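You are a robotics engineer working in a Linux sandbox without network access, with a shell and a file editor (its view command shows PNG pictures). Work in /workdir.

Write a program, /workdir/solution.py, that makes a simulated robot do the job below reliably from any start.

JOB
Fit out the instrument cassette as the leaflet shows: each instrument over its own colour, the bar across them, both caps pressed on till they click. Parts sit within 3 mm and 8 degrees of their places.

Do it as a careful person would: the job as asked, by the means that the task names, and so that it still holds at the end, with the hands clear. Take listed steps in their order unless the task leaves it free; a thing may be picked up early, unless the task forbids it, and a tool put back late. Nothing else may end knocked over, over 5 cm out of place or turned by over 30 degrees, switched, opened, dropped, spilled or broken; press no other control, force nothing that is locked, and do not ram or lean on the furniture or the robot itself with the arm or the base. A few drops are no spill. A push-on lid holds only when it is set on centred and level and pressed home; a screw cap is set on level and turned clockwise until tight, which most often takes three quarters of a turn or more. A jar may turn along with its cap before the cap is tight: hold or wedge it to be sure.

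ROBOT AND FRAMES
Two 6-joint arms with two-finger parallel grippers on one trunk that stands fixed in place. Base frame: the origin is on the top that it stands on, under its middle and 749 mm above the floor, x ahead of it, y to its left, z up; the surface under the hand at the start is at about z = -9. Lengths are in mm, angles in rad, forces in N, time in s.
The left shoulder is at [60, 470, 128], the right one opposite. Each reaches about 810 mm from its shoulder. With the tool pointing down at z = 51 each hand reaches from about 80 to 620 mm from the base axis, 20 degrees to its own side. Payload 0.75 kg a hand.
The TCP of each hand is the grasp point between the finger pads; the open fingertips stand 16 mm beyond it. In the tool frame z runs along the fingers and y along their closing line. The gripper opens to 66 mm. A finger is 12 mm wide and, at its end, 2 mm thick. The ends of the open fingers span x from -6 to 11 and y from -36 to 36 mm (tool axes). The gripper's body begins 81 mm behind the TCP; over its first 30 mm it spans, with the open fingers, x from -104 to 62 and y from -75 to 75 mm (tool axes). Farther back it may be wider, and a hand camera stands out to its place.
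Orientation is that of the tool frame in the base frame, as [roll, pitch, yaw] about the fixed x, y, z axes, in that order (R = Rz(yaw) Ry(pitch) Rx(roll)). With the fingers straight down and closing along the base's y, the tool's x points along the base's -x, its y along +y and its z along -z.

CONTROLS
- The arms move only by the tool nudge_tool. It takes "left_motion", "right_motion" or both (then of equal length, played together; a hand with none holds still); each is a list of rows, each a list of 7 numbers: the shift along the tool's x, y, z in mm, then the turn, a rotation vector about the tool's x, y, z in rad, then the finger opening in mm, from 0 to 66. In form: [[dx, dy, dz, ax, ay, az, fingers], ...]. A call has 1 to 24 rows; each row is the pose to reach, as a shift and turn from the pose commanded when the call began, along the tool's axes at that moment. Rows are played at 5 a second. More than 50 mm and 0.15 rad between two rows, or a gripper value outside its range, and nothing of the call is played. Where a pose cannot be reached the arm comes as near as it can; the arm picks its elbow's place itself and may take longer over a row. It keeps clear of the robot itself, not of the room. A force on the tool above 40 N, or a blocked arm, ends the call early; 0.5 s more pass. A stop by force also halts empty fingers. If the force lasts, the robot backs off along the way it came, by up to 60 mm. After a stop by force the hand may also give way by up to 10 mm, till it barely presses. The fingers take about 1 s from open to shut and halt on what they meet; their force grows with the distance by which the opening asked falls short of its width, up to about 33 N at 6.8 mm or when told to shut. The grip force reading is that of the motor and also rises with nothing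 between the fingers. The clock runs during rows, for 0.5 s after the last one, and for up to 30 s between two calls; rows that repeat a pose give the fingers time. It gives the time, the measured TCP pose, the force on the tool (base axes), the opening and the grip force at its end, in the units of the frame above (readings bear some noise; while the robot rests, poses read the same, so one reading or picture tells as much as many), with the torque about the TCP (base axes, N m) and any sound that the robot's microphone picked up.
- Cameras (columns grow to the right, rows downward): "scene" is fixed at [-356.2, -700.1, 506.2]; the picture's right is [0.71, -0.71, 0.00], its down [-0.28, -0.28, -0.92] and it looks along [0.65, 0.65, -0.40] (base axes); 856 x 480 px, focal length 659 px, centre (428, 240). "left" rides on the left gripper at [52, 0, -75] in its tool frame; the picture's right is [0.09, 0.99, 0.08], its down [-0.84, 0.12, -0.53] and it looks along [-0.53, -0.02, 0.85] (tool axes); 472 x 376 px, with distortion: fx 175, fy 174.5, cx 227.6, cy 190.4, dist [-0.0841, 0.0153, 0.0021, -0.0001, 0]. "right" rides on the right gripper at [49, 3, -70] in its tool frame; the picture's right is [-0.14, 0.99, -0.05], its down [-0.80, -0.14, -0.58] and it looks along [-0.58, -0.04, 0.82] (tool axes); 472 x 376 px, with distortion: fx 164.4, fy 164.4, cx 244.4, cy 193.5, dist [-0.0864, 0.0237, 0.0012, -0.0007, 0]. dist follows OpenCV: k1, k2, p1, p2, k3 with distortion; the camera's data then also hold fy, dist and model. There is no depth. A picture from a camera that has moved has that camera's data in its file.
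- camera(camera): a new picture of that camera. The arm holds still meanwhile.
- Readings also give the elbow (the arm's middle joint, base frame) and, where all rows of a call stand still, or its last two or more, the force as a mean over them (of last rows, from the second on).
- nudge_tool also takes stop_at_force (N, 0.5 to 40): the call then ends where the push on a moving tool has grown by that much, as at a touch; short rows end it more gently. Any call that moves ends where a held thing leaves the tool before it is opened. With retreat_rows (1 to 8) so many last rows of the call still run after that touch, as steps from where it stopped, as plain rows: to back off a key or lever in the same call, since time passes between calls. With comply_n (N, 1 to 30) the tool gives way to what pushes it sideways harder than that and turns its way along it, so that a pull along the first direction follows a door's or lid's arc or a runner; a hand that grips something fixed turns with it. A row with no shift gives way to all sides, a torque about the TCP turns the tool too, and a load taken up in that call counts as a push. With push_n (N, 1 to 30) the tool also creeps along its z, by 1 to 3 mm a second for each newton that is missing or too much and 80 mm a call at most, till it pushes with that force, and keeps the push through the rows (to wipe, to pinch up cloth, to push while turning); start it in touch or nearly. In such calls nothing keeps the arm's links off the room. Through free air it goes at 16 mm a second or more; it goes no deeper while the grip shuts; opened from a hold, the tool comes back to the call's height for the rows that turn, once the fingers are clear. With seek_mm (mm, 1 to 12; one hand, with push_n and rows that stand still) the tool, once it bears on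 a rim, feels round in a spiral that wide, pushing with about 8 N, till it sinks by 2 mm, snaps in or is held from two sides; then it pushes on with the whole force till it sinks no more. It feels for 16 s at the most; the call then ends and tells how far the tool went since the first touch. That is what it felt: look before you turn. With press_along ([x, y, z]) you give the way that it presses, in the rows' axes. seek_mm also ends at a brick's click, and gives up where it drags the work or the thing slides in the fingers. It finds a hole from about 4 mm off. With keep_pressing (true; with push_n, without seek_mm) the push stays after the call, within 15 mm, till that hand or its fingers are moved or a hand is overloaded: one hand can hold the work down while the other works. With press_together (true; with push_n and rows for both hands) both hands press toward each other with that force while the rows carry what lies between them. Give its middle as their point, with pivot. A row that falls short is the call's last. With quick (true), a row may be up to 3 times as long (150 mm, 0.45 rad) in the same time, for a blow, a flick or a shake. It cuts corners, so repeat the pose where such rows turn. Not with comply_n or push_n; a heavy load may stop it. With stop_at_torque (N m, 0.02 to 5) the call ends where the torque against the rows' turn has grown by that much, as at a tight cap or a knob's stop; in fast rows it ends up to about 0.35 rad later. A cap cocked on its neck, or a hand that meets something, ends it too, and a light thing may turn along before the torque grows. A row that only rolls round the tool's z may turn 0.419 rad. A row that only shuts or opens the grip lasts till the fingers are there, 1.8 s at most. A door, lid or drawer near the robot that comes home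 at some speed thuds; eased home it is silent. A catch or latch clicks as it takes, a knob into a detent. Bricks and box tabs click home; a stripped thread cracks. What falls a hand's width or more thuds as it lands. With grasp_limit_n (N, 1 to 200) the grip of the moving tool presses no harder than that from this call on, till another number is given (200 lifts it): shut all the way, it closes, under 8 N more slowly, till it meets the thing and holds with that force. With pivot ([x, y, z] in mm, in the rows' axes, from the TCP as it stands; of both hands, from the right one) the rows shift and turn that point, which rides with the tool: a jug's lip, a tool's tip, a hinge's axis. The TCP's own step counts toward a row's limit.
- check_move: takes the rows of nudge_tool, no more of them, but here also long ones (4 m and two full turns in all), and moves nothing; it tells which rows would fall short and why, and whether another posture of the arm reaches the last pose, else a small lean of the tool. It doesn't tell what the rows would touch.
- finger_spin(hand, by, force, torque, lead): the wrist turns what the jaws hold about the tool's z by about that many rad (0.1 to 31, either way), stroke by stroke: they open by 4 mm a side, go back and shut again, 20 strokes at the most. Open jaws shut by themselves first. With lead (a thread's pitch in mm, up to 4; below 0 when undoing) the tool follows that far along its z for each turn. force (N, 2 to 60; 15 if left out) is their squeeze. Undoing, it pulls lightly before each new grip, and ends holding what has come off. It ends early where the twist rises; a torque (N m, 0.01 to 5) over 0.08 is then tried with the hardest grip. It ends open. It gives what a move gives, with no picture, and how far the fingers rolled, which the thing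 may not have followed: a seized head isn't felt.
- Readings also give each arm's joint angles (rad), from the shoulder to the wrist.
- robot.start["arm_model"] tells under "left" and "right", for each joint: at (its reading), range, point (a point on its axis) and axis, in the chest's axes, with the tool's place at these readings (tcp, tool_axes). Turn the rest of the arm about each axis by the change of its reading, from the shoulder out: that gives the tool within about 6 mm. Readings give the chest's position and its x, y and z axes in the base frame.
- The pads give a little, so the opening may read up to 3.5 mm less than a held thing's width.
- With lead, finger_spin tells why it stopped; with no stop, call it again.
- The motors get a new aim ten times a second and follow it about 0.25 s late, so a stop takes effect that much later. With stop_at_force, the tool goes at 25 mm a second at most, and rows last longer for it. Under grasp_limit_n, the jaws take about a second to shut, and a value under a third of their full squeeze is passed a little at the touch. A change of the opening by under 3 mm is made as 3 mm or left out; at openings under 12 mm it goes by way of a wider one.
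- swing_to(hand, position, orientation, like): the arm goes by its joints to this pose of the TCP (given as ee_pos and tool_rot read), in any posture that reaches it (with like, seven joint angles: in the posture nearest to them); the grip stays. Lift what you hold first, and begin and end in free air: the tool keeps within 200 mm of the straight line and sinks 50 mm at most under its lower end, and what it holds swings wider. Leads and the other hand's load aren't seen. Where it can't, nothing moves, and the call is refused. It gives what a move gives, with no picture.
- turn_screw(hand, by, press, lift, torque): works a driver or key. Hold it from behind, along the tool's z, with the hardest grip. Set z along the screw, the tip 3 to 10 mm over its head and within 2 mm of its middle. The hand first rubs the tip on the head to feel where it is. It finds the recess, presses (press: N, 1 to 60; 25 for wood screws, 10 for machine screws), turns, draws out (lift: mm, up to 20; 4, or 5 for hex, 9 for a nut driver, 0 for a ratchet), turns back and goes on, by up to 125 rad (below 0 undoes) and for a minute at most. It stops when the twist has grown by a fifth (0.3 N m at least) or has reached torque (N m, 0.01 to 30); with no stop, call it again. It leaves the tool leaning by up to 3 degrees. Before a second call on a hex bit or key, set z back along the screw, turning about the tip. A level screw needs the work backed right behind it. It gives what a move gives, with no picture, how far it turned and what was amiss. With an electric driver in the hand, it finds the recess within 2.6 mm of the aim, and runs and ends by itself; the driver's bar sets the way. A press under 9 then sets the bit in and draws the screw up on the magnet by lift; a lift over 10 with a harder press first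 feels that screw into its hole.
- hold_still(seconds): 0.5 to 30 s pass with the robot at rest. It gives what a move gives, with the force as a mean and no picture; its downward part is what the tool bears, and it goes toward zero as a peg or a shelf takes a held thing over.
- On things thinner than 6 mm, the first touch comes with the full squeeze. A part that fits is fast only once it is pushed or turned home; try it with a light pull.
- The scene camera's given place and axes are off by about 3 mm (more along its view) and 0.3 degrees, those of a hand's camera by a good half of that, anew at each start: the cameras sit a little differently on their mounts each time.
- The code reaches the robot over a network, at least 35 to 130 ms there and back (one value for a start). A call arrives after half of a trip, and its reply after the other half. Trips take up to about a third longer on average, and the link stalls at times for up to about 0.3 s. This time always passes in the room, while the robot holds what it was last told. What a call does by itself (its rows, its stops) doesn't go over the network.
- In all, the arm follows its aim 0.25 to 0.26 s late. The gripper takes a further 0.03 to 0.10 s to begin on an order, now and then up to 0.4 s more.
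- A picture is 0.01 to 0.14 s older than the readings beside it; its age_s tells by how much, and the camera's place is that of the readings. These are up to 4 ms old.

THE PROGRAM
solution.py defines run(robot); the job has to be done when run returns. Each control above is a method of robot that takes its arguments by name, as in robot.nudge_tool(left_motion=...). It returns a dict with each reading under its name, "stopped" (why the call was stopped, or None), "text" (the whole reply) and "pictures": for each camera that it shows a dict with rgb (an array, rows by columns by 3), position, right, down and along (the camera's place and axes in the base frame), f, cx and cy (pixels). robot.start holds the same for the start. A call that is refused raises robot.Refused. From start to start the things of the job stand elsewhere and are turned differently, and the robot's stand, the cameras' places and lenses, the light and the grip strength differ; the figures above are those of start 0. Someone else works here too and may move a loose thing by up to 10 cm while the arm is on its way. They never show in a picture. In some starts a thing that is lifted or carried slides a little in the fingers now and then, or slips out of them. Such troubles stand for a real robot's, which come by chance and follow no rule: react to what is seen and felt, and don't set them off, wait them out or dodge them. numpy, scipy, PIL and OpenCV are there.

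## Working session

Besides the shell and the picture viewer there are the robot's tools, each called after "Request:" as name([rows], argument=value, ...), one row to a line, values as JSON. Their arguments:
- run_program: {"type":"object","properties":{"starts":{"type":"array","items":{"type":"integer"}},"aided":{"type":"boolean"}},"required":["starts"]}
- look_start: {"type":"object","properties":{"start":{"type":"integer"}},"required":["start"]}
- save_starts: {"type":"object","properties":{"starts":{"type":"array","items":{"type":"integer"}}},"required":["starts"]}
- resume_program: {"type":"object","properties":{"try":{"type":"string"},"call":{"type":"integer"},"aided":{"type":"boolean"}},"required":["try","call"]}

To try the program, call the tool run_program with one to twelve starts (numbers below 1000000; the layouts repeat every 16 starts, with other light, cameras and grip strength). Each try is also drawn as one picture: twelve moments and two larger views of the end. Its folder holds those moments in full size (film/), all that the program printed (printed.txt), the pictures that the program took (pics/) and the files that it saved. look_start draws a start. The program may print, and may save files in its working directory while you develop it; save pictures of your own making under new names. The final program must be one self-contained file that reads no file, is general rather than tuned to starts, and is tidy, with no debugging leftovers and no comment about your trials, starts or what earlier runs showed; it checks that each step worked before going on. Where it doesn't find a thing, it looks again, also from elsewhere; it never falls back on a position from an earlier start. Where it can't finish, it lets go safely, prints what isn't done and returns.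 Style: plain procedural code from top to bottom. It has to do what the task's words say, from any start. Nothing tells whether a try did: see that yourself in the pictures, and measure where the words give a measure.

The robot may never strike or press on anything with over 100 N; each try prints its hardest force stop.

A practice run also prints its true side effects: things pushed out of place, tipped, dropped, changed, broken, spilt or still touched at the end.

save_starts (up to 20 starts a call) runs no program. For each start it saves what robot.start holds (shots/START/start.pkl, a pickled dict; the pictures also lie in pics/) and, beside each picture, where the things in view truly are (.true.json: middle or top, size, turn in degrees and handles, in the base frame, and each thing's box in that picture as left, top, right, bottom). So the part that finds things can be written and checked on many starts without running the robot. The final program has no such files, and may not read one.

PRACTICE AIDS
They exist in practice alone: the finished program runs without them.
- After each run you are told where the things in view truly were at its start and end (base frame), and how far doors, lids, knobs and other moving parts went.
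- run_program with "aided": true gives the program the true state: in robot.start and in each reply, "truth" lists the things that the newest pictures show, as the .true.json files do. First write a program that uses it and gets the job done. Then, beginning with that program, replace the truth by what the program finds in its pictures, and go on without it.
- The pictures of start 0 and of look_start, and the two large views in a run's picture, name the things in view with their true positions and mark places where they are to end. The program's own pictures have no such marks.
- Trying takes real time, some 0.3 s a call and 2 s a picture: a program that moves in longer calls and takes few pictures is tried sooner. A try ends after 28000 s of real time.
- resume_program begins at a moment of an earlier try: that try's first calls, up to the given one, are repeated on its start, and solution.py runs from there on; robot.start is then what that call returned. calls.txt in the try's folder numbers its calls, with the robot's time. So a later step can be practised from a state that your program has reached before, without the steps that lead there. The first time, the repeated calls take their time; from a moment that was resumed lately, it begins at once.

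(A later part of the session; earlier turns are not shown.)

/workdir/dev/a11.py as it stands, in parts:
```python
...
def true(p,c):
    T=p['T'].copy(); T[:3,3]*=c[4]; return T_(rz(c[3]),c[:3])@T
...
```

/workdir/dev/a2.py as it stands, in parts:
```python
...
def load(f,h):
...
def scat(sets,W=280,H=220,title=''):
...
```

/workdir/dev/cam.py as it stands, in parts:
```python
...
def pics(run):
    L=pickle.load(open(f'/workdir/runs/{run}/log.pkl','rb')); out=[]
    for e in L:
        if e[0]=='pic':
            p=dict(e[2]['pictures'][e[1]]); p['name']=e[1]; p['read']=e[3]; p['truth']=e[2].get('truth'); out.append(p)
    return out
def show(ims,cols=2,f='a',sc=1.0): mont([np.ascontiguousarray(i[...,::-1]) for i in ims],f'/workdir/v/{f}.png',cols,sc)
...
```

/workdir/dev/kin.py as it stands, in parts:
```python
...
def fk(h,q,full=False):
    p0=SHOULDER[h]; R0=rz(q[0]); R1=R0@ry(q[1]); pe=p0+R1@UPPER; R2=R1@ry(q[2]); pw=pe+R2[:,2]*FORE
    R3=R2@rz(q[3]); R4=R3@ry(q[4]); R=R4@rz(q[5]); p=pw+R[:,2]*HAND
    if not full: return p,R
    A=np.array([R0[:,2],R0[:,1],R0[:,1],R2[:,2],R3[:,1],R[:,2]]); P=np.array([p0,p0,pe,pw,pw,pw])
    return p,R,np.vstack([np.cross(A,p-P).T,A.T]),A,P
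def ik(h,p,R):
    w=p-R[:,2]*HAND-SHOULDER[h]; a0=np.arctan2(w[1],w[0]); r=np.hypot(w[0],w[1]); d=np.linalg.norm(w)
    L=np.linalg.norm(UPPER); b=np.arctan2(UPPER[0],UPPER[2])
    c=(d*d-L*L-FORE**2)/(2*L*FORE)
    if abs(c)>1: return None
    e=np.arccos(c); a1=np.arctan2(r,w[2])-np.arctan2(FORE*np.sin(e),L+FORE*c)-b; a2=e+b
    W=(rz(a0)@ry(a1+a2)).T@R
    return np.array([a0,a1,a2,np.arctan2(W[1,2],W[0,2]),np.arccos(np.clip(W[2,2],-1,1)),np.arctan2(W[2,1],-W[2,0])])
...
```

```bash
cd /workdir && cat dev/a5.py dev/a8.py dev/a12.py dev/mont.py; cat shots/0/pics/*scene*.true.json | head -c 3500
```

```text
from cam import *
def wb(rgb):
    f=rgb.astype(np.float32); m=f.mean(2); sat=(f.max(2)-f.min(2))/(m+1)
    ok=(m>70)&(m<230)&(sat<0.3); g=np.median(f[ok]/m[ok][:,None],0); return f/g
HUE={0:(350,15),1:(20,40),2:(45,65),3:(110,160),4:(205,240),5:(262,295)}
def patches(p,T):
    hsv=cv2.cvtColor(wb(p['rgb'])/255,cv2.COLOR_RGB2HSV); X=[];U=[]
    for k,(a,b) in HUE.items():
        m=((hsv[...,0]-a)%360<(b-a)%360)&(hsv[...,1]>0.33)&(hsv[...,2]>0.15)
        n,l,st,c=cv2.connectedComponentsWithStats(m.astype(np.uint8))
        for i in range(1,n):
            if st[i,4]<30: continue
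            ct=cv2.findContours((l==i).astype(np.uint8),0,1)[0][0][:,0]
            g=back(p,T,ct)[:,:2].astype(np.float32); (cx,cy),(w,h),_=cv2.minAreaRect(g)
            if 15<min(w,h)<26 and 24<max(w,h)<35 and cv2.contourArea(g)>0.8*w*h and abs(abs(cy)-60)<35 and abs(cx-(-102+24*k))<40:
                X.append([-102+24*k,60*np.sign(cy),0]); U.append(proj(p,ap(inv(T),[cx,cy,0])))
    return np.array(X),np.array(U)
def pnp(p,T,X,U,sig=0.5):
    f=lambda x:np.r_[((proj(p,ap(inv(T@T_(rv(x[:3]),x[3:])),X))-U)/sig).ravel(),x/[.2,.2,.2,30,30,30]]
    r=least_squares(f,np.zeros(6),loss='soft_l1',x_scale=[.01]*3+[1]*3); return T@T_(rv(r.x[:3]),r.x[3:]),np.median(np.abs(r.fun[:-6]))*sig
def dots(p,T):
    res=0.4; g=rect(p,T,-140,140,-86,86,0,res,np.log(p['rgb'].astype(np.float32).mean(2)+5))
    d=cv2.GaussianBlur(g,(0,0),1.8/res)-cv2.GaussianBlur(g,(0,0),0.9/res)
    y,x=np.nonzero((d==cv2.dilate(d,np.ones((9,9))))&(d>0.02)); ok=(x>0)&(y>0)&(x<d.shape[1]-1)&(y<d.shape[0]-1); x,y=x[ok],y[ok]
    dxx=d[y,x+1]+d[y,x-1]-2*d[y,x]; dyy=d[y+1,x]+d[y-1,x]-2*d[y,x]
    ok=(dxx/dyy>0.5)&(dxx/dyy<2)
    fx=x-(d[y,x+1]-d[y,x-1])/2/dxx; fy=y-(d[y+1,x]-d[y-1,x])/2/dyy
    return np.c_[-140+fx*res,86-fy*res,0*fx][ok]
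if __name__=='__main__':
    P=pics('005_start0'); C=T_(rz(np.radians(-91)),[374,22,-7]); D=[]
    for p in P[1:]:
        T=inv(C)@camT(p); X,U=patches(p,T)
        if len(X)<9: continue
        T,e=pnp(p,T,X,U); X,U=patches(p,T); T,e=pnp(p,T,X,U); D.append(dots(p,T))
    D=np.vstack(D); print(len(D)); D=D[(abs(D[:,1])<45)&(D[:,0]<60)&(D[:,0]>-120)]
    for k in (0,1):
        ps=np.arange(4,9,0.005); z=np.exp(2j*np.pi*D[:,k][None]/ps[:,None]).mean(1); i=abs(z).argmax(); print(ps[i],abs(z[i]),np.angle(z[i])/2/np.pi*ps[i])
from cam import *
from a2 import scat
out=pickle.load(open('cal2.pkl','rb'))
def readT(p):
    h=p['name']; r=p['read']; return T_(Rot.from_euler('xyz',r[h+'_tool_rot']).as_matrix(),r[h+'_ee_pos'])
def grav(h,q):
    p,R,J,A,P=fk(h,q,True)
    ms=[(1,0.79,P[1]+(P[2]-P[1])*0.7),(2,0.74,P[2]+(P[3]-P[2])*0.55),(4,0.9,P[3]+R@[-5,0,75])]
    return np.array([sum(m*9.81*np.cross(c-P[j],[0,0,-1])@A[j]/1000 for k,m,c in ms if k>=j or k==4) for j in range(6)])
def prep(R):
    for h in('left','right'):
        Q=[p for p in R if p['name']==h]
        Ms=[inv(readT(p))@camT(p) for p in Q]
        M=T_(Rot.from_matrix([m[:3,:3] for m in Ms]).mean().as_matrix(),np.mean([m[:3,3] for m in Ms],0))
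        if R is out[0][0]: print('mount noise',np.std([m[:3,3] for m in Ms],0),np.std([lg(M[:3,:3].T@m[:3,:3]) for m in Ms],0)*1000)
        for p in Q:
            p['M']=M; T=camT(p)@inv(M) if USECAM else readT(p); p['q']=ik(h,T[:3,3],T[:3,:3]); p['g']=grav(h,p['q'])
USECAM=int(sys.argv[1]) if len(sys.argv)>1 else 0
def model(p,a,mode):
    q=p['q']+a[:6]+a[12:18]*p['g']
    if mode>0: q=q+a[18:24]*np.sin(p['q'])+a[24:30]*np.cos(p['q'])
    t,R=fk(p['name'],q)
    return T_(R,t)@p['M']@T_(rv(a[6:9]),a[9:12])
if __name__=='__main__':
  for mode in (0,1):
    sets=[]
    for s,(R,C,G) in out.items():
        prep(R)
        sig=np.r_[[.05]*6,[.003]*3,[2]*3,[.02]*6,[.02]*12]
        c0=np.r_[C[:3,3],np.arctan2(C[1,0],C[0,0]),1.05]
        def true(p,c):
            T=p['T'].copy(); T[0,3]+=5.41; T[:3,3]*=c[4]; return T_(rz(c[3]),c[:3])@T
        def f(x):
            c=x[:5]; o=[]
            for p in R:
                a=x[5:35] if p['name']=='left' else x[35:]
                A=model(p,a,mode); B=true(p,c); o.append(np.r_[(A[:3,3]-B[:3,3])/.5,lg(A[:3,:3]@B[:3,:3].T)/.002])
            return np.r_[np.ravel(o),x[5:35]/sig,x[35:]/sig,(c-c0)/[.4,.4,1,.005,1]]
        r=gn(f,np.r_[c0,np.zeros(60)],np.r_[1,1,1,.01,.01,sig,sig],4)
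        E=r.fun[:6*len(R)].reshape(-1,6)*[.5,.5,.5,2,2,2]
        print(mode,s,r.x[:4]-c0[:4],'scale %.4f'%r.x[4],'res',E.std(0))
        for a in(r.x[5:35],r.x[35:]): print('   off',a[:6]*1000,'cam',a[6:9]*1000,a[9:12],'compl',a[12:18]*1000); mode and print('      ',a[18:]*1000)
        for h,a in(('left',r.x[5:35]),('right',r.x[35:])):
            D=[]
            for p in R:
                if p['name']==h:
                    B=true(p,r.x[:5])@inv(p['M']@T_(rv(a[6:9]),a[9:12])); D.append((p['q'],p['g'],(ik(h,B[:3,3],B[:3,:3])-p['q']-a[:6])*1000))
            sets.append(np.array(D))
    if mode==0: cv2.imwrite('../v/a.png',np.vstack([np.hstack([scat([(D[:,k,j],D[:,2,j]) for D in sets],title='j%d %s'%(j,'qg'[k])) for j in range(6)]) for k in(0,1)]))
from a8 import *
out=pickle.load(open('cal3.pkl','rb'))
TR={0:(374,22,-8.7,-91),1:(310,95,-10,-84),2:(308,115,-7.1,-84)}
def mdl(p,a):
    q=p['q']+a[:6]+a[12:18]*p['g']+a[30:36]*p['q']; h=p['name']
    R0=rv([a[21],a[22],0])@rz(q[0]); R1=R0@rx(a[26])@ry(q[1]); pe=SHOULDER[h]+a[18:21]+R1@(UPPER*(1+a[23]/306)); R2=R1@rx(a[27])@ry(q[2]); pw=pe+R2[:,2]*(FORE+a[24])
    R=R2@rz(q[3])@rx(a[28])@ry(q[4])@rx(a[29])@rz(q[5]); return T_(R,pw+R[:,2]*(HAND+a[25]))@p['M']@T_(rv(a[6:9]),a[9:12])
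for s,(R,C,G) in out.items(): prep(R)
for name,idx,sg in (('base',[],0),('compl',range(12,18),.02),('shift',range(18,21),3),('tilt',(21,22),.01),('links',(23,24),3),('twist',range(26,30),.01),('gain',range(30,36),.02)):
  for s,(R,C,G) in out.items():
    sig=np.r_[[.05]*6,[.003]*3,1.5,1.5,3,[0]*24]; sig[list(idx)]=sg; I=np.nonzero(sig)[0]; n=len(I); sig=sig[I]
    c0=np.r_[TR[s][:3],np.radians(TR[s][3]),1.0]
    def f(x):
        o=[]; al=np.zeros(36); ar=np.zeros(36); al[I]=x[5:5+n]; ar[I]=x[5+n:]
        for p in R:
            A=mdl(p,al if p['name']=='left' else ar); T=p['T'].copy(); T[:3,3]*=x[4]; B=T_(rz(x[3]),x[:3])@T; D=A[:3,:3]@B[:3,:3].T
            o.append(np.r_[(A[:3,3]-B[:3,3])/.35,D[2,1]/.0013,D[0,2]/.0013,D[1,0]/.0013])
        return np.r_[np.ravel(o),x[5:]/np.r_[sig,sig]]
    r=gn(f,np.r_[c0,np.zeros(2*n)],np.r_[1,1,1,.01,.01,sig,sig],3)
    if name=='base':
        E=np.abs(r.fun[:6*len(R)].reshape(-1,6)).max(1); R[:]=[p for p,e in zip(R,E) if e<7]; r=gn(f,r.x,np.r_[1,1,1,.01,.01,sig,sig],2)
    print(name,s,len(R),'chi %.0f'%(r.fun@r.fun),(r.x[:4]-c0[:4])*[1,1,1,57],'%.4f'%r.x[4],r.x[5:].reshape(2,-1)[:,12:].ravel()*(1000 if sg<1 else 1))
import sys,cv2,numpy as np,glob,os
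def mont(files,out,cols=3,sc=1.0,rot=False):
    ims=[]
    for f in files:
        im=cv2.imread(f) if isinstance(f,str) else f
        if rot: im=im[::-1,::-1].copy()
        if im.shape[1]==856: im=cv2.resize(im,(472,265),interpolation=cv2.INTER_AREA)
        if sc!=1: im=cv2.resize(im,None,fx=sc,fy=sc,interpolation=cv2.INTER_CUBIC if sc>1 else cv2.INTER_AREA)
        if isinstance(f,str): cv2.putText(im,os.path.basename(f)[:-4],(3,14),0,0.5,(0,255,255),1)
        ims.append(im)
    H=max(i.shape[0] for i in ims);W=max(i.shape[1] for i in ims)
    ims=[np.pad(i,((0,H-i.shape[0]),(0,W-i.shape[1]),(0,0))) for i in ims]
    cols=min(cols,len(ims))
    while len(ims)%cols: ims.append(np.zeros_like(ims[0]))
    cv2.imwrite(out,np.vstack([np.hstack(ims[i:i+cols]) for i in range(0,len(ims),cols)]))
if __name__=='__main__':
    run=glob.glob('/workdir/runs/%03d_*'%int(sys.argv[1]))[0]
    cols=int(sys.argv[2]); sc=float(sys.argv[3].rstrip('r')); rot=sys.argv[3].endswith('r')
    fs=[]
    for a in sys.argv[4:]:
        if '-' in a:
            lo,hi=map(int,a.split('-')); fs+=sorted([f for f in glob.glob(run+'/pics/*.png') if lo<=int(os.path.basename(f).split('_')[0])<=hi],key=lambda f:int(os.path.basename(f).split('_')[0]))
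        else: fs+=sorted(glob.glob(run+'/pics/%03d_*.png'%int(a)))
    mont(fs,'/workdir/v/a.png',cols,sc,rot)
{"time_s": 0.0, "things": [{"name": "instrument comb", "centre": [418.0, -399.0, 1.0], "size": [184.0, 13.0, 20.0], "yaw": 33.0, "tilt": 0, "foot_top_z": [-9.0, 12.0], "box": [660, 315, 690, 402]}, {"name": "instrument comb", "centre": [184.0, -121.0, 1.0], "size": [184.0, 13.0, 20.0], "yaw": -99.0, "tilt": 0, "foot_top_z": [-9.0, 12.0], "box": [371, 309, 453, 381]}, {"name": "red mirror", "centre": [300.0, 365.0, 10.0], "size": [15.0, 156.0, 11.0], "yaw": -86.0, "tilt": 0, "foot_top_z": [5.0, 16.0], "box": [250, 211, 315, 235]}, {"name": "orange probe", "centre": [295.0, 444.0, 10.0], "size": [12.0, 155.0, 11.0], "yaw": -86.0, "tilt": 0, "foot_top_z": [5.0, 16.0], "box": [230, 204, 288, 224]}, {"name": "yellow explorer", "centre": [313.0, 203.0, 10.0], "size": [11.0, 155.0, 11.0], "yaw": 94.0, "tilt": 0, "foot_top_z": [5.0, 16.0], "box": [306, 232, 365, 258]}, {"name": "green scaler", "centre": [298.0, 404.0, 10.0], "size": [11.0, 155.0, 11.0], "yaw": -86.0, "tilt": 0, "foot_top_z": [5.0, 16.0], "box": [240, 208, 298, 229]}, {"name": "blue plugger", "centre": [303.0, 324.0, 10.0], "size": [11.0, 155.0, 11.0], "yaw": -86.0, "tilt": 0, "foot_top_z": [5.0, 16.0], "box": [264, 217, 328, 241]}, {"name": "purple burnisher", "centre": [309.0, 243.0, 10.0], "size": [11.0, 155.0, 11.0], "yaw": 94.0, "tilt": 0, "foot_top_z": [5.0, 16.0], "box": [288, 225, 354, 252]}, {"name": "black excavator", "centre": [307.0, 283.0, 10.0], "size": [11.0, 155.0, 11.0], "yaw": -86.0, "tilt": 0, "foot_top_z": [5.0, 16.0], "box": [278, 221, 343, 247]}, {"name": "dappen pot", "centre": [387.0, -271.0, 8.0], "size": [29.0, 29.0, 33.0], "yaw": 80.0, "tilt": 0, "foot_top_z": [-9.0, 24.0]}, {"name":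 "bur holder", "centre": [343.0, -212.0, 12.0], "size": [36.0, 21.0, 40.0], "yaw": -45.0, "tilt": 0, "foot_top_z": [-9.0, 32.0], "box": [516, 306, 543, 334]}, {"name": "pellet dispenser", "centre": [420.0, -224.0, 8.0], "size": [27.0, 27.0, 33.0], "yaw": -36.0, "tilt": 0, "foot_top_z": [-9.0, 24.0], "box": [555, 292, 563, 319]}, {"name": "hold-down bar", "centre": [258.0, -298.0, -3.0], "size": [222.0, 15.0, 11.0], "yaw": -6.0, "tilt": 0, "foot_top_z": [-9.0, 3.0], "box": [477, 368, 542, 416]}, {"name": "bar cap", "centre": [559.0, 464.0, -1.0], "size": [19.0, 19.0, 15.0], "yaw": -169.0, "tilt": 0, "foot_top_z": [-9.0, 7.0], "box": [349, 182, 358, 191]}, {"name": "bar cap", "centre": [464.0, 255.0, -1.0], "size": [19.0, 19.0, 15.0], "yaw": 51.0, "tilt": 0, "foot_top_z": [-9.0, 7.0], "box": [377, 215, 387, 226]}, {"name": "instrument cassette", "centre": [374.0, 22.0, 15.0], "size": [287.0, 178.0, 46.0], "yaw": -91.0, "tilt": 0, "foot_top_z": [-9.0, 38.0], "box": [342, 224, 528, 321]}]}
```

View /workdir/start0/pics/000_scene.png

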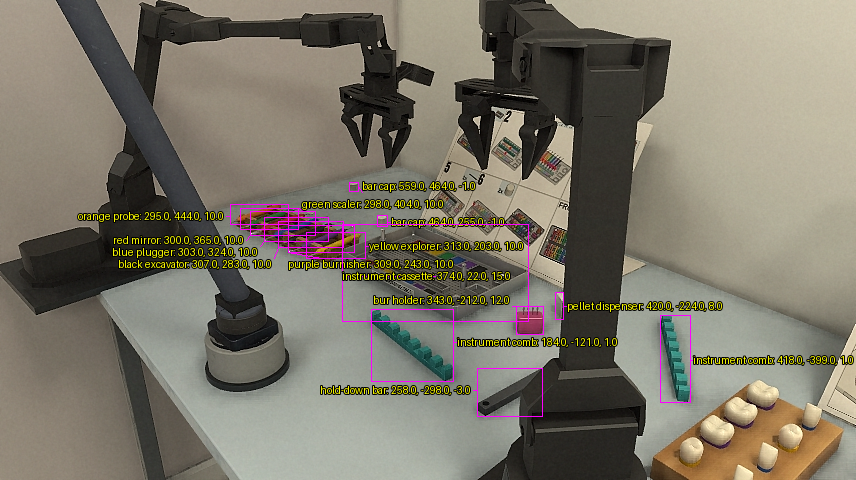

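```bash
cd /workdir && cat solution.py | tail -60; ls runs/006_start0 runs/006_start0/pics runs/004_start0/pics runs/003_start0/pics | head -150
```

```text
        rows=[[*map(float,c['R'].T@(pi-c['p'])),*map(float,Rot.from_matrix(c['R'].T@Ri).as_rotvec()),float(g)] for pi,Ri in P[k:k+24]]
        r=S['robot'].nudge_tool(**{h+'_motion':rows},**kw)
        S['r']=r; c.update(p=P[k:k+24][-1][0],R=P[k:k+24][-1][1],g=g)
        LOG.append(('move',h,c['p'],c['R'],{k:v for k,v in r.items() if k!='pictures'}))
        if r['stopped'] or 'out of reach' in r['text']:
            print(r['stopped'],[v for k,v in r.items() if 'out of reach' in k]); c['p'],c['R']=meas(h); break
    return r
def pic(cam):
    r=S['robot'].camera(camera=cam)
    LOG.append(('pic',cam,r,dict(S['r'],pictures=None)))
    return r
def save(): pickle.dump(LOG,open('log.pkl','wb'))
def sync(h,p=None,R=None):
    mp,mR=meas(h); p=mp if p is None else np.array(p,float); R=mR if R is None else R
    r=S['robot'].swing_to(hand=h,position=[float(x) for x in p],orientation=[float(x) for x in Rot.from_matrix(R).as_euler('xyz')],like=S['r'][h+'_joint angles'])
    S['r']=r; S[h].update(p=p,R=R); LOG.append(('move',h,p,R,{k:v for k,v in r.items() if k!='pictures'}))
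def mark(s): LOG.append(('mark',s))
def run(robot):
    init(robot)
    sync('left',[330,200,220],down()); sync('right',[300,-300,220],down())
    h='right'
    for name,p in (('near',[300,-400,100]),('far',[330,0,100])):
        go(h,p,down()); q0=ik(h,np.array(p,float),down())
        mark(name)
        amp=np.array([12,45,22,16,16,20])/1000
        for s in list(np.linspace(0,1,13))+list(np.linspace(1,-1.3,29))+list(np.linspace(-1.3,0.6,24)):
            go(h,*fk(h,q0+amp*s))
        mark('end')
    for name,p in (('push',[240,-30,40]),):
        go(h,[240,-30,100],down(),g=0); go(h,p,hold=3); pic(h)
        mark(name)
        for z in list(np.arange(30,-20,-4))+list(np.arange(-20,-80,-10)):
            r=go(h,[240,-30,z])
            if z in(10,-2,-18,-40,-70): pic(h)
            if r['stopped']: break
        for z in np.arange(S[h]['p'][2],70,10): go(h,[240,-30,z])
        mark('end')
    go(h,[240,-30,120],down(),g=66)
    def around(h,c,yaws,z=45,tilt=0):
        for y in yaws:
            R=down(y,tilt); p=np.array([c[0],c[1],z])-down(y)[:,0]*30
            if abs(ik(h,p,R)[5])<2.9: go(h,p+[0,0,30],R); go(h,p,R,hold=2); pic(h); go(h,p+[0,0,50])
    around(h,[184,-121],[1.41,-0.16,0.7],50)
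    around(h,[343,-212],[-0.78,0.78,2.35],75)
    around(h,[420,-224],[-0.6,0.95],70)
    around(h,[355,-308],[-0.1,1.47],60)
    around(h,[258,-298],[-0.1,1.47],50)
    go(h,[300,-400,220],down())
    h='left'
    around(h,[464,255],[0,-1.57,0.8],45)
    for y in (223,303,385,444):
        around(h,[313-(y-203)*0.07+70,y],[-1.57],45)
    for y in (223,303,385,444):
        around(h,[313-(y-203)*0.07-70,y],[-1.57],45)
    go(h,[330,330,120],down(0,0)); pic(h)
    go(h,[300,400,220],down())
    h='right'
    for p,R in (([440,-60,150],down(0,-1.0)),([505,-50,150],down(0,-1.3)),([540,-50,150],down(0,-1.5)),([540,20,150],down(0,-1.5)),([560,20,280],down(0,-1.5)),([560,-50,280],down(0,-1.5))):
        if reach(h,p,R)<595: go(h,p,R,hold=2); pic(h)
    save()
runs/003_start0/pics:
000_left.json
000_left.png
000_right.json
000_right.png
000_scene.json
000_scene.png
003_scene.json
003_scene.png
005_left.json
005_left.png
007_left.json
007_left.png
009_left.json
009_left.png
011_left.json
011_left.png
014_left.json
014_left.png
016_left.json
016_left.png
018_left.json
018_left.png
020_left.json
020_left.png
022_left.json
022_left.png
025_left.json
025_left.png
027_left.json
027_left.png
029_left.json
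029_left.png
032_left.json
032_left.png
035_right.json
035_right.png
037_right.json
037_right.png
040_right.json
040_right.png
043_right.json
043_right.png
045_right.json
045_right.png

runs/004_start0/pics:
000_left.json
000_left.png
000_right.json
000_right.png
000_scene.json
000_scene.png
003_scene.json
003_scene.png
005_left.json
005_left.png
007_left.json
007_left.png
010_left.json
010_left.png
012_left.json
012_left.png
014_left.json
014_left.png
020_left.json
020_left.png
025_left.json
025_left.png
029_left.json
029_left.png
031_left.json
031_left.png
034_left.json
034_left.png
036_left.json
036_left.png
041_left.json
041_left.png
047_left.json
047_left.png
051_left.json
051_left.png
053_left.json
053_left.png
056_left.json
056_left.png
059_left.json
059_left.png
064_left.json
064_left.png
070_left.json
070_left.png
074_left.json
074_left.png
076_left.json
076_left.png
078_left.json
078_left.png
081_left.json
081_left.png
086_left.json
086_left.png
092_left.json
092_left.png
095_left.json
095_left.png
098_left.json
098_left.png
100_left.json
100_left.png
102_left.json
102_left.png
108_left.json
108_left.png
114_left.json
114_left.png
118_left.json
118_left.png
120_left.json
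120_left.png
122_left.json
122_left.png
125_left.json
125_left.png
130_left.json
130_left.png
136_left.json
136_left.png
139_left.json
139_left.png
142_left.json
142_left.png
145_right.json
145_right.png
148_right.json
148_right.png
150_right.json
150_right.png
153_right.json
153_right.png
158_right.json
158_right.png
164_right.json
164_right.png
167_right.json
167_right.png
170_right.json
170_right.png
172_right.json
```

```bash
cd /workdir && ls runs/006_start0/pics/*.png | xargs -n1 basename | tr '\n' ' '; rm -f v/a.png; python3 - <<'E'
import sys; sys.path.insert(0,'dev')
from cam import *
P=pics('006_start0'); print(len(P))
show([P[i]['rgb'] for i in (0,3,6,7,9,12,14,16,18,21,25,29)],4,sc=0.85)
E
```

```text
000_left.png 000_right.png 000_scene.png 159_right.png 167_right.png 171_right.png 187_right.png 192_right.png 196_right.png 201_right.png 205_right.png 210_right.png 215_right.png 219_right.png 224_right.png 228_right.png 233_right.png 237_right.png 243_left.png 247_left.png 252_left.png 256_left.png 260_left.png 265_left.png 269_left.png 273_left.png 278_left.png 282_left.png 286_left.png 289_left.png 293_right.png 295_right.png 297_right.png 299_right.png 301_right.png 32
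```

View /workdir/v/a.png

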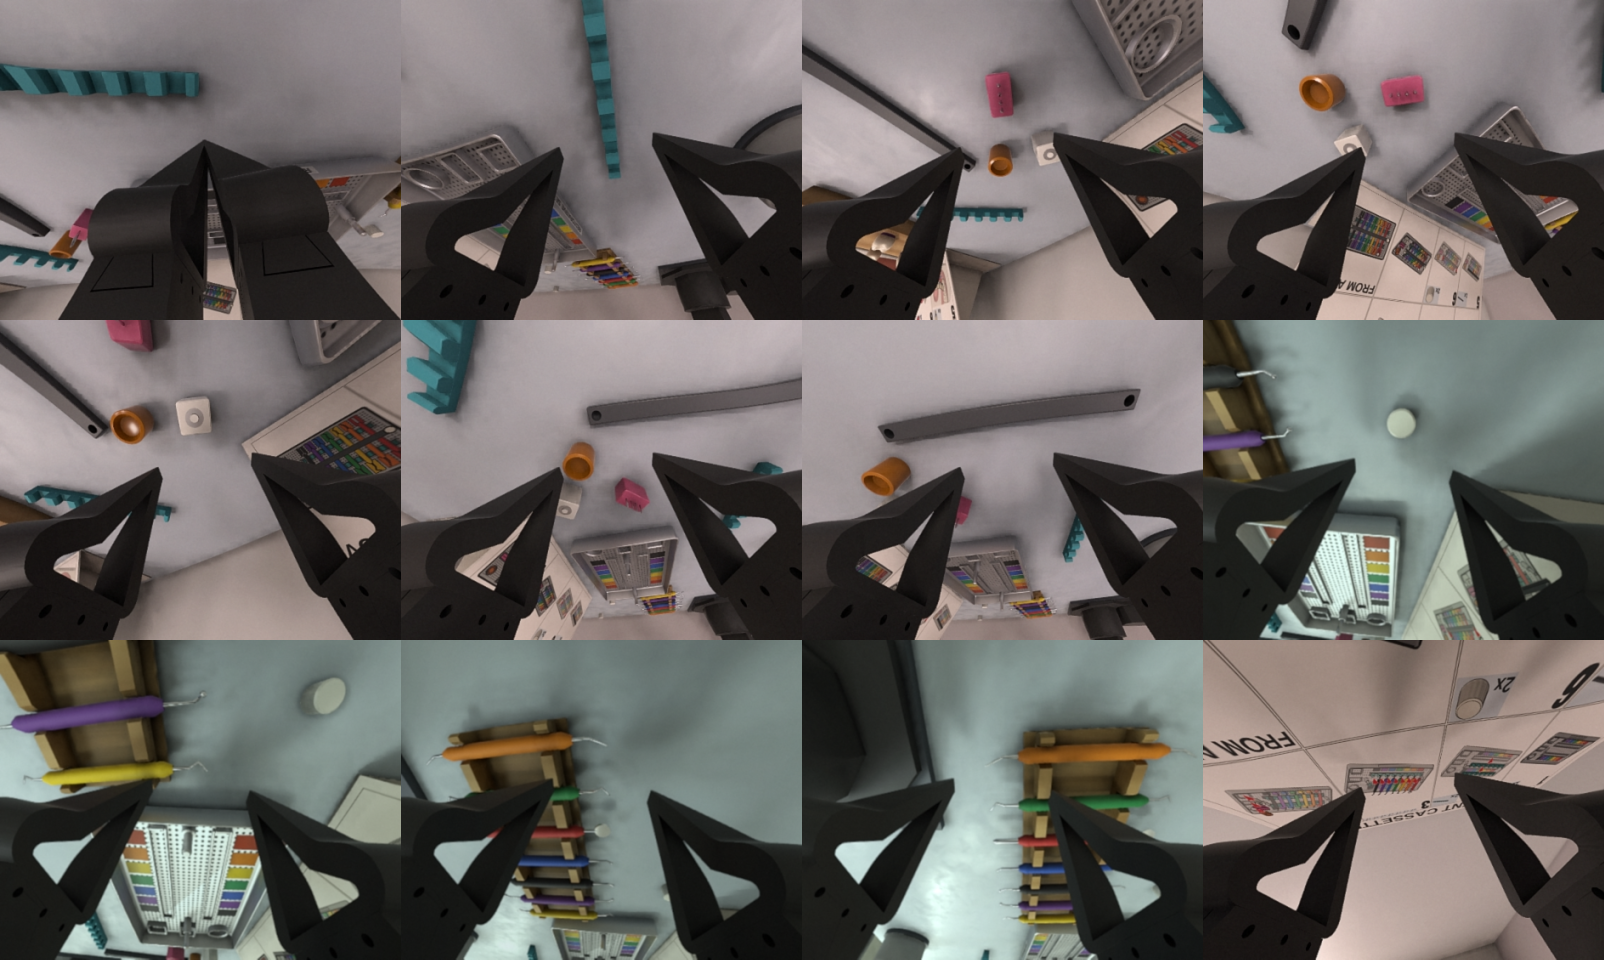

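```bash
cd /workdir/dev && cat a2.py | head -30; cat > b1.py <<'E'
from cam import *
def Rm(r): return Rot.from_euler('xyz',r).as_matrix()
for run in ('005_start0','005_start1','005_start2','006_start0'):
    L=pickle.load(open(f'../runs/{run}/log.pkl','rb')); s=int(run[-1])
    st=pickle.load(open(f'../shots/{s}/start.pkl','rb'))
    for h in('left','right'):
        M=[e for e in L if e[0]=='move' and e[1]==h]
        for hyp in 'AB':
            mp,mR=np.array(st[h+'_ee_pos']),Rm(st[h+'_tool_rot']); p,R=mp,mR; tp,tR=p,R; lag=[]
            for i,e in enumerate(M):
                d=tR.T@(e[2]-tp); D=tR.T@e[3]; tp,tR=e[2],e[3]
                A=R if hyp=='A' else mR
                p=p+A@d; R=A@D@A.T@R
                if run[:3]=='006' and i==0: p,R=tp,tR
                mp,mR=np.array(e[4][h+'_ee_pos']),Rm(e[4][h+'_tool_rot'])
                if e[4]['stopped'] or 'out of reach' in e[4]['text']: break
                a,b=ik(h,p,R),ik(h,mp,mR)
                if a is not None and b is not None: lag.append((a-b+np.pi)%(2*np.pi)-np.pi)
            lag=np.array(lag)*1000; print(run,h,hyp,len(lag),lag.mean(0),lag.std(0))
E
python3 b1.py
```

```text
import pickle,sys; sys.path.insert(0,'dev')
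from kin import *
import cv2
np.set_printoptions(precision=2,suppress=True,linewidth=170)
def load(f,h):
    L=pickle.load(open(f,'rb')); D=[]
    for e in L:
        if e[0]!='move' or e[1]!=h: continue
        _,_,p,R,r=e
        qc=ik(h,p,R); q=ik(h,np.array(r[h+'_ee_pos']),Rot.from_euler('xyz',r[h+'_tool_rot']).as_matrix())
        J=fk(h,q,True)[2]; tau=J.T@np.r_[np.array(r[h+'_force'])/1000,r[h+'_moment']]
        qj=np.array(r[h+'_joint angles'])[[0,1,3,4,5,6]]*([-1,1,1,-1,1,-1] if h=='left' else 1)
        D.append((qc,q,tau,qj))
    return np.array(D)
def scat(sets,W=280,H=220,title=''):
    im=np.full((H,W,3),255,np.uint8); X=np.concatenate([s[0] for s in sets]);Y=np.concatenate([s[1] for s in sets])
    x0,x1,y0,y1=X.min(),X.max(),Y.min(),Y.max()
    f=lambda x,y:(int(10+(x-x0)/(x1-x0+1e-9)*(W-20)),int(H-10-(y-y0)/(y1-y0+1e-9)*(H-30)))
    cv2.line(im,f(x0,0),f(x1,0),(200,200,200));cv2.line(im,f(0,y0),f(0,y1),(200,200,200))
    cols=[(0,0,255),(0,160,0),(255,0,0),(0,160,255),(160,160,0),(255,0,255),(0,0,0),(120,120,120)]
    for k,(x,y) in enumerate(sets):
        for a,b in zip(x,y): cv2.circle(im,f(a,b),1,cols[k%8],-1)
    cv2.putText(im,'%s x%.1f..%.1f y%.1f..%.1f'%(title,x0,x1,y0,y1),(2,12),0,0.38,(0,0,0)); cv2.rectangle(im,(0,0),(W-1,H-1),(0,0,0))
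    return im
if __name__=='__main__':
    Ds=[load(f'runs/005_start{s}/log.pkl',h) for h in('left','right') for s in range(3)]
    rows=[[],[],[]]
    for j in range(6):
        rows[0].append(scat([(np.clip((D[1:,0,j]-D[:-1,1,j])*1000,-60,60),(D[1:,0,j]-D[1:,1,j])*1000) for D in Ds],title='j%d e vs pre'%j))
        rows[1].append(scat([((D[:,0,j]-D[:,1,j])*1000,D[:,2,j]) for D in Ds],title='tau vs e'))
005_start0 left A 78 [nan nan nan nan nan nan] [nan nan nan nan nan nan]
005_start0 left B 85 [  1.85  12.4  -52.68 -17.31  58.04  27.87] [16.59 44.24 73.48 39.8  77.07 35.47]
005_start0 right A 88 [ -16.54  218.92  105.6   115.8   233.18 -131.18] [ 103.44  238.48  242.    228.36  269.19 1642.75]
005_start0 right B 88 [  6.92 -24.5   21.69   2.34 -28.6    7.85] [17.35 21.18 24.05 48.21 35.35 40.12]
005_start1 left A 79 [nan nan nan nan nan nan] [nan nan nan nan nan nan]
005_start1 left B 85 [-1.13 -9.05  2.26 -1.31 -3.89  0.27] [11.21 16.88 25.04 31.53 32.68 29.28]
005_start1 right A 79 [nan nan nan nan nan nan] [nan nan nan nan nan nan]
005_start1 right B 85 [  2.69 -24.92  12.74  -2.59 -17.43   7.69] [18.82 37.7  69.9  52.16 80.83 41.96]
005_start2 left A 88 [   8.59  422.67 -117.15  -16.47  358.67 -159.8 ] [  96.98  382.65  214.68  142.56  316.7  1711.84]
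005_start2 left B 88 [ 16.18  -6.89 -17.44 -33.23  29.71  37.6 ] [26.33 23.47 32.45 51.59 48.56 53.25]
005_start2 right A 75 [nan nan nan nan nan nan] [nan nan nan nan nan nan]
005_start2 right B 82 [-19.95 -34.21  16.2   53.54 -12.15 -28.87] [17.9  49.2  87.63 53.56 90.07 42.78]
006_start0 left A 36 [  5.56 -43.15   1.58  -3.59   4.27   5.5 ] [ 6.33 18.37 10.19  2.95  8.2   6.75]
006_start0 left B 36 [ 49.45 -78.58   4.3  -60.29  80.89  71.79] [36.55 33.49 27.13 46.64 62.96 50.34]
006_start0 right A 148 [-435.79  -79.76  820.67  -97.99  162.32 1593.38] [ 399.4   388.19  703.2   515.93  198.74 1086.45]
006_start0 right B 148 [ -1.34 -20.6   -2.7   -0.34   0.44  -1.94] [ 3.   15.92 10.3   2.29  8.48  4.07]
numpy/linalg/_linalg.py:2792: RuntimeWarning: overflow encountered in dot
  sqnorm = x.dot(x)
/workdir/dev/b1.py:13: RuntimeWarning: overflow encountered in matmul
  p=p+A@d; R=A@D@A.T@R
/workdir/dev/b1.py:13: RuntimeWarning: invalid value encountered in matmul
  p=p+A@d; R=A@D@A.T@R
/workdir/dev/kin.py:20: RuntimeWarning: invalid value encountered in matmul
  W=(rz(a0)@ry(a1+a2)).T@R
```

```bash
cd /workdir/dev && sed -i 's/R=A@D@A.T@R$/R=rv(lg(A@D@A.T@R))/' b1.py && python3 b1.py; python3 - <<'E'
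import sys; sys.path.insert(0,'/workdir/dev')
from a2 import *
D=load('/workdir/runs/006_start0/log.pkl','right')
rows=[]
for a,b in((2,68),(69,135)):
    rows.append(np.hstack([scat([((D[a:b,0,j]-D[a,0,j])*1000,(D[a:b,1,j]-D[a,0,j])*1000)],title='j%d'%j,W=260,H=260) for j in range(6)]))
cv2.imwrite('/workdir/v/a.png',np.vstack(rows))
E
```

```text
005_start0 left A 85 [ 0.93 -8.56 -0.04 -3.21 -1.75  2.36] [ 2.91 16.27  9.98  4.22  6.41  4.31]
005_start0 left B 85 [  1.85  12.4  -52.68 -17.31  58.04  27.87] [16.59 44.24 73.48 39.8  77.07 35.47]
005_start0 right A 88 [ -0.45 -12.66   0.85   4.31  -2.58  -1.36] [ 3.48 13.31  9.04  4.55  5.81  5.19]
005_start0 right B 88 [  6.92 -24.5   21.69   2.34 -28.6    7.85] [17.35 21.18 24.05 48.21 35.35 40.12]
005_start1 left A 85 [  3.26  -9.96  -3.49 -12.03  -3.21   7.41] [ 3.48 11.99  9.42  4.35  4.86  6.73]
005_start1 left B 85 [-1.13 -9.05  2.26 -1.31 -3.89  0.27] [11.21 16.88 25.04 31.53 32.68 29.28]
005_start1 right A 85 [ -1.92 -24.09  -1.87  14.94  -2.62  -5.29] [ 3.48 16.81  9.63  5.24  6.01  5.67]
005_start1 right B 85 [  2.69 -24.92  12.74  -2.59 -17.43   7.69] [18.82 37.7  69.9  52.16 80.83 41.96]
005_start2 left A 88 [  1.89 -11.37  -3.37 -11.66  -1.     6.84] [ 3.99 11.37  6.59  4.96  4.36  6.02]
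005_start2 left B 88 [ 16.18  -6.89 -17.44 -33.23  29.71  37.6 ] [26.33 23.47 32.45 51.59 48.56 53.25]
005_start2 right A 82 [ -2.15 -29.35   1.5   15.8   -4.21  -4.17] [ 3.38 15.38  9.2   5.24  5.9   6.11]
005_start2 right B 82 [-19.95 -34.21  16.2   53.54 -12.15 -28.87] [17.9  49.2  87.63 53.56 90.07 42.78]
006_start0 left A 36 [  5.56 -43.15   1.58  -3.59   4.27   5.5 ] [ 6.33 18.37 10.19  2.95  8.2   6.75]
006_start0 left B 36 [ 49.45 -78.58   4.3  -60.29  80.89  71.79] [36.55 33.49 27.13 46.64 62.96 50.34]
006_start0 right A 148 [  0.91 -14.98  -6.98  -1.35  -0.5    1.51] [ 2.34 18.22  6.02  2.26  6.56  3.35]
006_start0 right B 148 [ -1.34 -20.6   -2.7   -0.34   0.44  -1.94] [ 3.   15.92 10.3   2.29  8.48  4.07]
```

View /workdir/v/a.png

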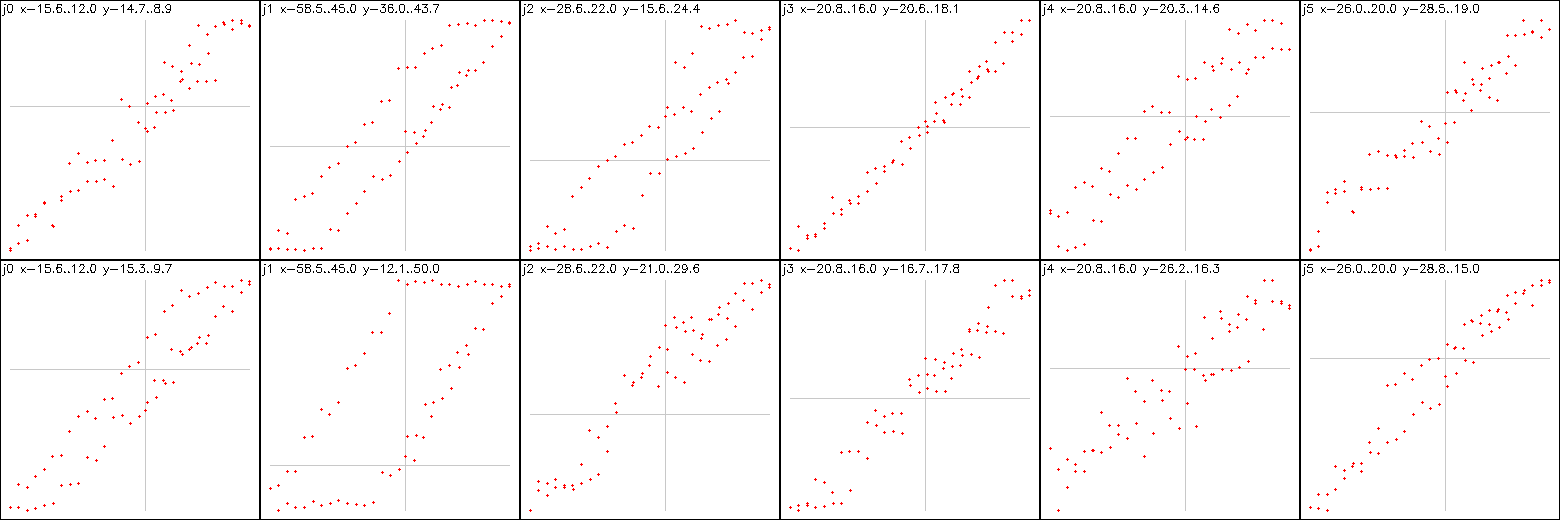

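```bash
cd /workdir/dev && rm ../v/a.png; python3 - <<'E'
import sys; sys.path.insert(0,'/workdir/dev')
from a2 import *
D=load('/workdir/runs/006_start0/log.pkl','right')
rows=[]
for a,b in((2,68),(69,135)):
    rows.append(np.hstack([scat([((D[a:b,0,j]-D[a,0,j])*1000,(D[a:b,3,j]-D[a,0,j])*1000)],title='j%d'%j,W=260,H=260) for j in range(6)]))
cv2.imwrite('/workdir/v/a.png',np.vstack(rows))
print(((D[:,1]-D[:,3])*1000).std(0),((D[:,1]-D[:,3])*1000).mean(0))
E=np.array([fk('right',d[1])[0]-fk('right',d[3])[0] for d in D]); print(E.mean(0),E.std(0))
E=np.array([Rot.from_matrix(fk('right',d[1])[1]@fk('right',d[3])[1].T).as_rotvec() for d in D])*1000; print(E.mean(0),E.std(0))
for d in D[69:100]: print((d[0]-D[69,0])*1000,(d[3]-D[69,0])*1000, fk('right',d[1])[0])
E
```

```text
[0.76 0.85 1.13 0.99 1.19 1.16] [ 0.11  0.14  0.09 -0.42 -0.64  1.16]
[ 0.12  0.05 -0.06] [0.32 0.25 0.3 ]
[ 0.06 -0.63 -0.89] [0.99 1.06 1.04]
[0. 0. 0. 0. 0. 0.] [-4.36  1.8  19.04  7.    0.57 -4.36] [328.9  -4.3  93. ]
[1.   3.75 1.83 1.33 1.33 1.67] [-2.36  1.8  19.04  5.    0.57 -0.36] [327.7  -4.   93. ]
[2.   7.5  3.67 2.67 2.67 3.33] [-0.36  6.8  19.04  5.    0.57  1.64] [327.6  -3.7  90. ]
[ 3.   11.25  5.5   4.    4.    5.  ] [ 1.64 13.8  21.04  3.    0.57  4.64] [326.   -3.4  86.6]
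[ 4.   15.    7.33  5.33  5.33  6.67] [ 1.64 25.8  12.04  5.   12.57  4.64] [325.4  -3.9  82.6]
[ 5.   18.75  9.17  6.67  6.67  8.33] [ 1.64 27.8  12.04 10.    7.57  4.64] [324.8  -2.7  82.1]
[ 6.  22.5 11.   8.   8.  10. ] [ 2.64 30.8  14.04 10.    9.57  6.64] [323.9  -3.5  79.1]
[ 7.   26.25 12.83  9.33  9.33 11.67] [ 2.64 32.8  17.04 10.    9.57  8.64] [323.6  -4.1  77.8]
[ 8.   30.   14.67 10.67 10.67 13.33] [ 6.64 36.8  19.04 10.   12.57  9.64] [321.5  -4.6  74.6]
[ 9.   33.75 16.5  12.   12.   15.  ] [ 6.64 36.8  24.04 10.    9.57  9.64] [320.9  -4.7  73. ]
[10.   37.5  18.33 13.33 13.33 16.67] [ 6.64 41.8  24.04 17.   10.57  9.64] [319.7  -5.1  69.9]
[11.   41.25 20.17 14.67 14.67 18.33] [ 8.64 44.8  28.04 17.   12.57 11.64] [318.3  -5.4  67.9]
[12. 45. 22. 16. 16. 20.] [ 8.64 48.8  28.04 17.   10.57 13.64] [317.5  -5.4  65.9]
[12. 45. 22. 16. 16. 20.] [ 8.64 48.8  29.04 17.   10.57 13.64] [317.5  -5.4  65.8]
[11.01 41.3  20.19 14.69 14.69 18.36] [ 8.64 48.8  29.04 16.   14.57 13.64] [317.2  -5.8  65.7]
[10.03 37.61 18.39 13.37 13.37 16.71] [ 8.64 48.8  28.04 17.   17.57 13.64] [316.8  -6.3  65.7]
[ 9.04 33.91 16.58 12.06 12.06 15.07] [ 8.64 48.8  28.04 17.   17.57 11.64] [316.8  -6.3  65.7]
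[ 8.06 30.21 14.77 10.74 10.74 13.43] [ 8.64 48.8  28.04 17.   10.57 11.64] [317.3  -5.2  65.7]
[ 7.07 26.52 12.96  9.43  9.43 11.79] [ 8.64 48.8  21.04 12.   14.57  9.64] [319.2  -4.9  67.7]
[ 6.09 22.82 11.16  8.11  8.11 10.14] [ 8.64 48.8  21.04 12.   10.57  8.64] [319.7  -4.6  67.7]
[ 5.1  19.12  9.35  6.8   6.8   8.5 ] [ 8.64 48.8  21.04 10.    9.57  8.64] [320.3  -4.2  67.8]
[ 4.11 15.43  7.54  5.49  5.49  6.86] [ 8.64 48.8  17.04  9.    9.57  6.64] [320.9  -3.7  68.9]
[ 3.13 11.73  5.74  4.17  4.17  5.21] [ 6.64 48.8  15.04  5.    3.57  4.64] [322.8  -3.1  69.2]
[2.14 8.04 3.93 2.86 2.86 3.57] [ 6.64 48.8   7.04  5.    9.57  4.64] [323.4  -2.6  71.4]
[1.16 4.34 2.12 1.54 1.54 1.93] [ 2.64 48.8   8.04  7.    3.57  1.64] [325.   -2.3  70.9]
[0.17 0.64 0.31 0.23 0.23 0.29] [ 2.64 48.8   8.04  3.    3.57  1.64] [325.5  -2.7  70.9]
[-0.81 -3.05 -1.49 -1.09 -1.09 -1.36] [ 1.64 48.8   8.04  3.    2.57 -0.36] [326.9  -3.2  71.2]
[-1.8  -6.75 -3.3  -2.4  -2.4  -3.  ] [-0.36 41.8   8.04  3.   -3.43 -2.36] [327.8  -2.4  74.7]
[ -2.79 -10.45  -5.11  -3.71  -3.71  -4.64] [-0.36 34.8   8.04 -2.   -3.43 -2.36] [329.4  -2.4  78.2]
[ -3.77 -14.14  -6.91  -5.03  -5.03  -6.29] [-2.36 34.8   8.04 -2.   -3.43 -4.36] [330.7  -3.1  78.8]
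[ -4.76 -17.84  -8.72  -6.34  -6.34  -7.93] [-4.36 30.8   7.04 -2.   -4.43 -5.36] [331.1  -2.7  81.1]
```

View /workdir/v/a.png

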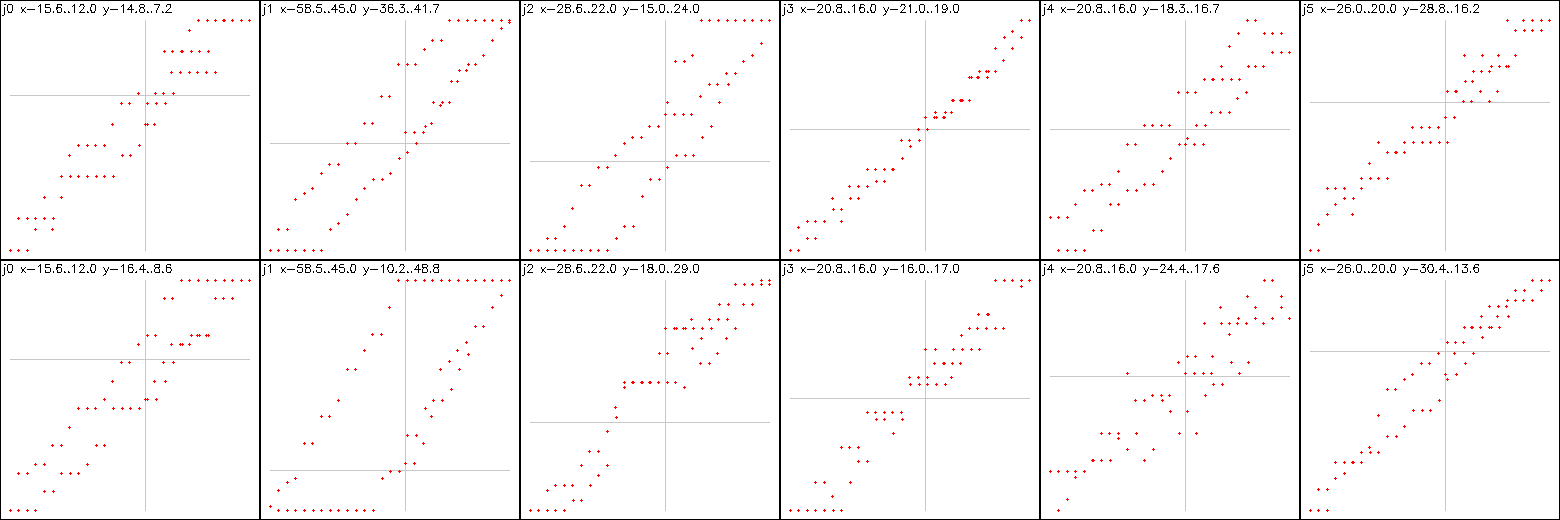

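```bash
cd /workdir/dev && python3 - <<'E'
from cam import *
import json
L=pickle.load(open('../runs/006_start0/log.pkl','rb'))
i=[k for k,e in enumerate(L) if e==('mark','push')][0] if 0 else [k for k,e in enumerate(L) if e[0]=='mark' and e[1]=='push'][0]
for e in L[i+3:i+30]:
    if e[0]=='move': r=e[4]; print(e[2][2].round(1),r['right_ee_pos'],r['right_force'],r['right_gripper_width'],r['right_grasp_force'])
print(L[i+3][4]['text'][:900])
print([ (k,v) for k,v in pickle.load(open('../shots/0/start.pkl','rb')).items() if k not in('pictures','text','arm_model','truth')][:3])
import os
print(os.listdir('../shots/4/pics'))
names=set()
for s in range(16):
    for f in glob.glob(f'../shots/{s}/pics/*.true.json'): names|={t['name'] for t in json.load(open(f))['things']}
print(names)
E
```

```text
22.0 [239.1, -31.7, 19.4] [1.2, 1.3, 5.1] 0.0 26.7
18.0 [239.0, -31.5, 15.6] [2.3, 3.7, 4.9] 0.0 25.9
14.0 [239.5, -31.1, 11.5] [2.2, 3.6, 5.8] 0.0 26.2
10.0 [239.3, -31.3, 7.8] [1.2, 1.2, 6.4] 0.0 25.8
6.0 [239.3, -31.3, 7.7] [4.0, 7.8, 15.4] 0.0 26.3
2.0 [239.3, -31.3, 7.7] [1.4, 0.0, 20.8] 0.0 25.2
-2.0 [239.3, -31.3, 7.7] [-0.3, -2.1, 26.6] 0.0 26.1
-6.0 [239.3, -31.3, 7.7] [-0.7, -3.3, 30.7] 0.0 25.6
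-10.0 [239.3, -31.4, 7.7] [-1.9, -7.3, 36.6] 0.0 25.9
-14.0 [239.2, -31.9, 7.9] [-3.8, -8.6, -1.1] 0.0 0.2
7.9 [239.8, -30.9, 9.3] [-5.1, -13.8, -0.6] 0.0 0.2
17.9 [239.0, -32.6, 12.1] [-3.3, -8.3, -5.3] 0.0 0.1
27.9 [238.5, -33.9, 14.7] [-0.6, -2.7, -8.1] 0.0 0.1
37.9 [238.4, -33.6, 23.5] [0.0, -1.6, -7.0] 0.0 0.1
47.9 [238.3, -33.9, 32.9] [-1.1, -1.4, -9.5] 0.0 0.0
57.9 [238.5, -33.6, 43.2] [-0.6, -3.0, -8.5] 0.0 0.1
67.9 [238.6, -33.6, 53.4] [-1.3, -1.6, -7.7] 0.0 0.1
120.0 [239.7, -32.7, 106.6] [-1.5, -2.0, -8.4] 65.6 0.1
80.0 [190.6, -90.6, 73.5] [6.4, 14.8, 0.1] 65.6 0.0
50.0 [190.7, -88.6, 58.1] [1.1, 3.7, 5.0] 65.6 0.0
100.0 [188.4, -94.6, 89.5] [1.0, -1.9, -8.2] 65.6 0.0
80.0 [213.1, -124.0, 75.2] [5.5, 14.4, -1.4] 65.6 0.1
50.0 [213.5, -123.3, 57.1] [1.2, 3.1, 5.6] 65.6 0.0
time_s: 113.1
left_ee_pos: [332.1, 196.7, 206.2]
left_tool_rot: [3.117, -0.023, 3.14]
left_force: [9.5, -9.7, 1.5]
left_moment: [-0.2, -0.17, 0.02]
left_gripper_width: 66.0
left_grasp_force: 0.0
left_joint angles: [0.787, 0.112, 0.0, 1.504, 0.0, 1.56, 0.784]
left_elbow: [124.9, 404.0, 419.8]
right_ee_pos: [239.1, -31.7, 19.4]
right_tool_rot: [-3.135, -0.007, -3.14]
right_force: [1.2, 1.3, 5.1]
right_moment: [-0.27, 0.23, -0.02]
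right_gripper_width: 0.0
right_grasp_force: 26.7
right_joint angles: [1.182, 0.548, 0.0, 1.487, 0.005, 1.117, 1.176]
right_elbow: [138.9, -277.9, 353.1]
right joints allow a turn about the tool's z of: [1.745, -4.189]
chest position: [-0.0, -0.1, 128.2]
chest axes: [[1.0, 0.0, 0.0], [0.0, 1.0, 0.0], [0.0, 0.0, 1.0]]
[('stopped', None), ('time_s', 0.0), ('left_ee_pos', [334.3, 116.2, 201.4])]
['000_scene.png', '000_left.json', '000_left.png', '000_scene.json', '000_scene.true.json', '000_right.true.json', '000_right.png', '000_left.true.json', '000_right.json']
{'hold-down bar', 'model molar', 'green scaler', 'orange probe', 'blue plugger', 'black excavator', 'bar cap', 'purple burnisher', 'instrument rest', 'dappen pot', 'pellet dispenser', 'yellow explorer', 'red mirror', 'instrument cassette', 'bur holder', 'model premolar', 'model incisor', 'instrument comb'}
```

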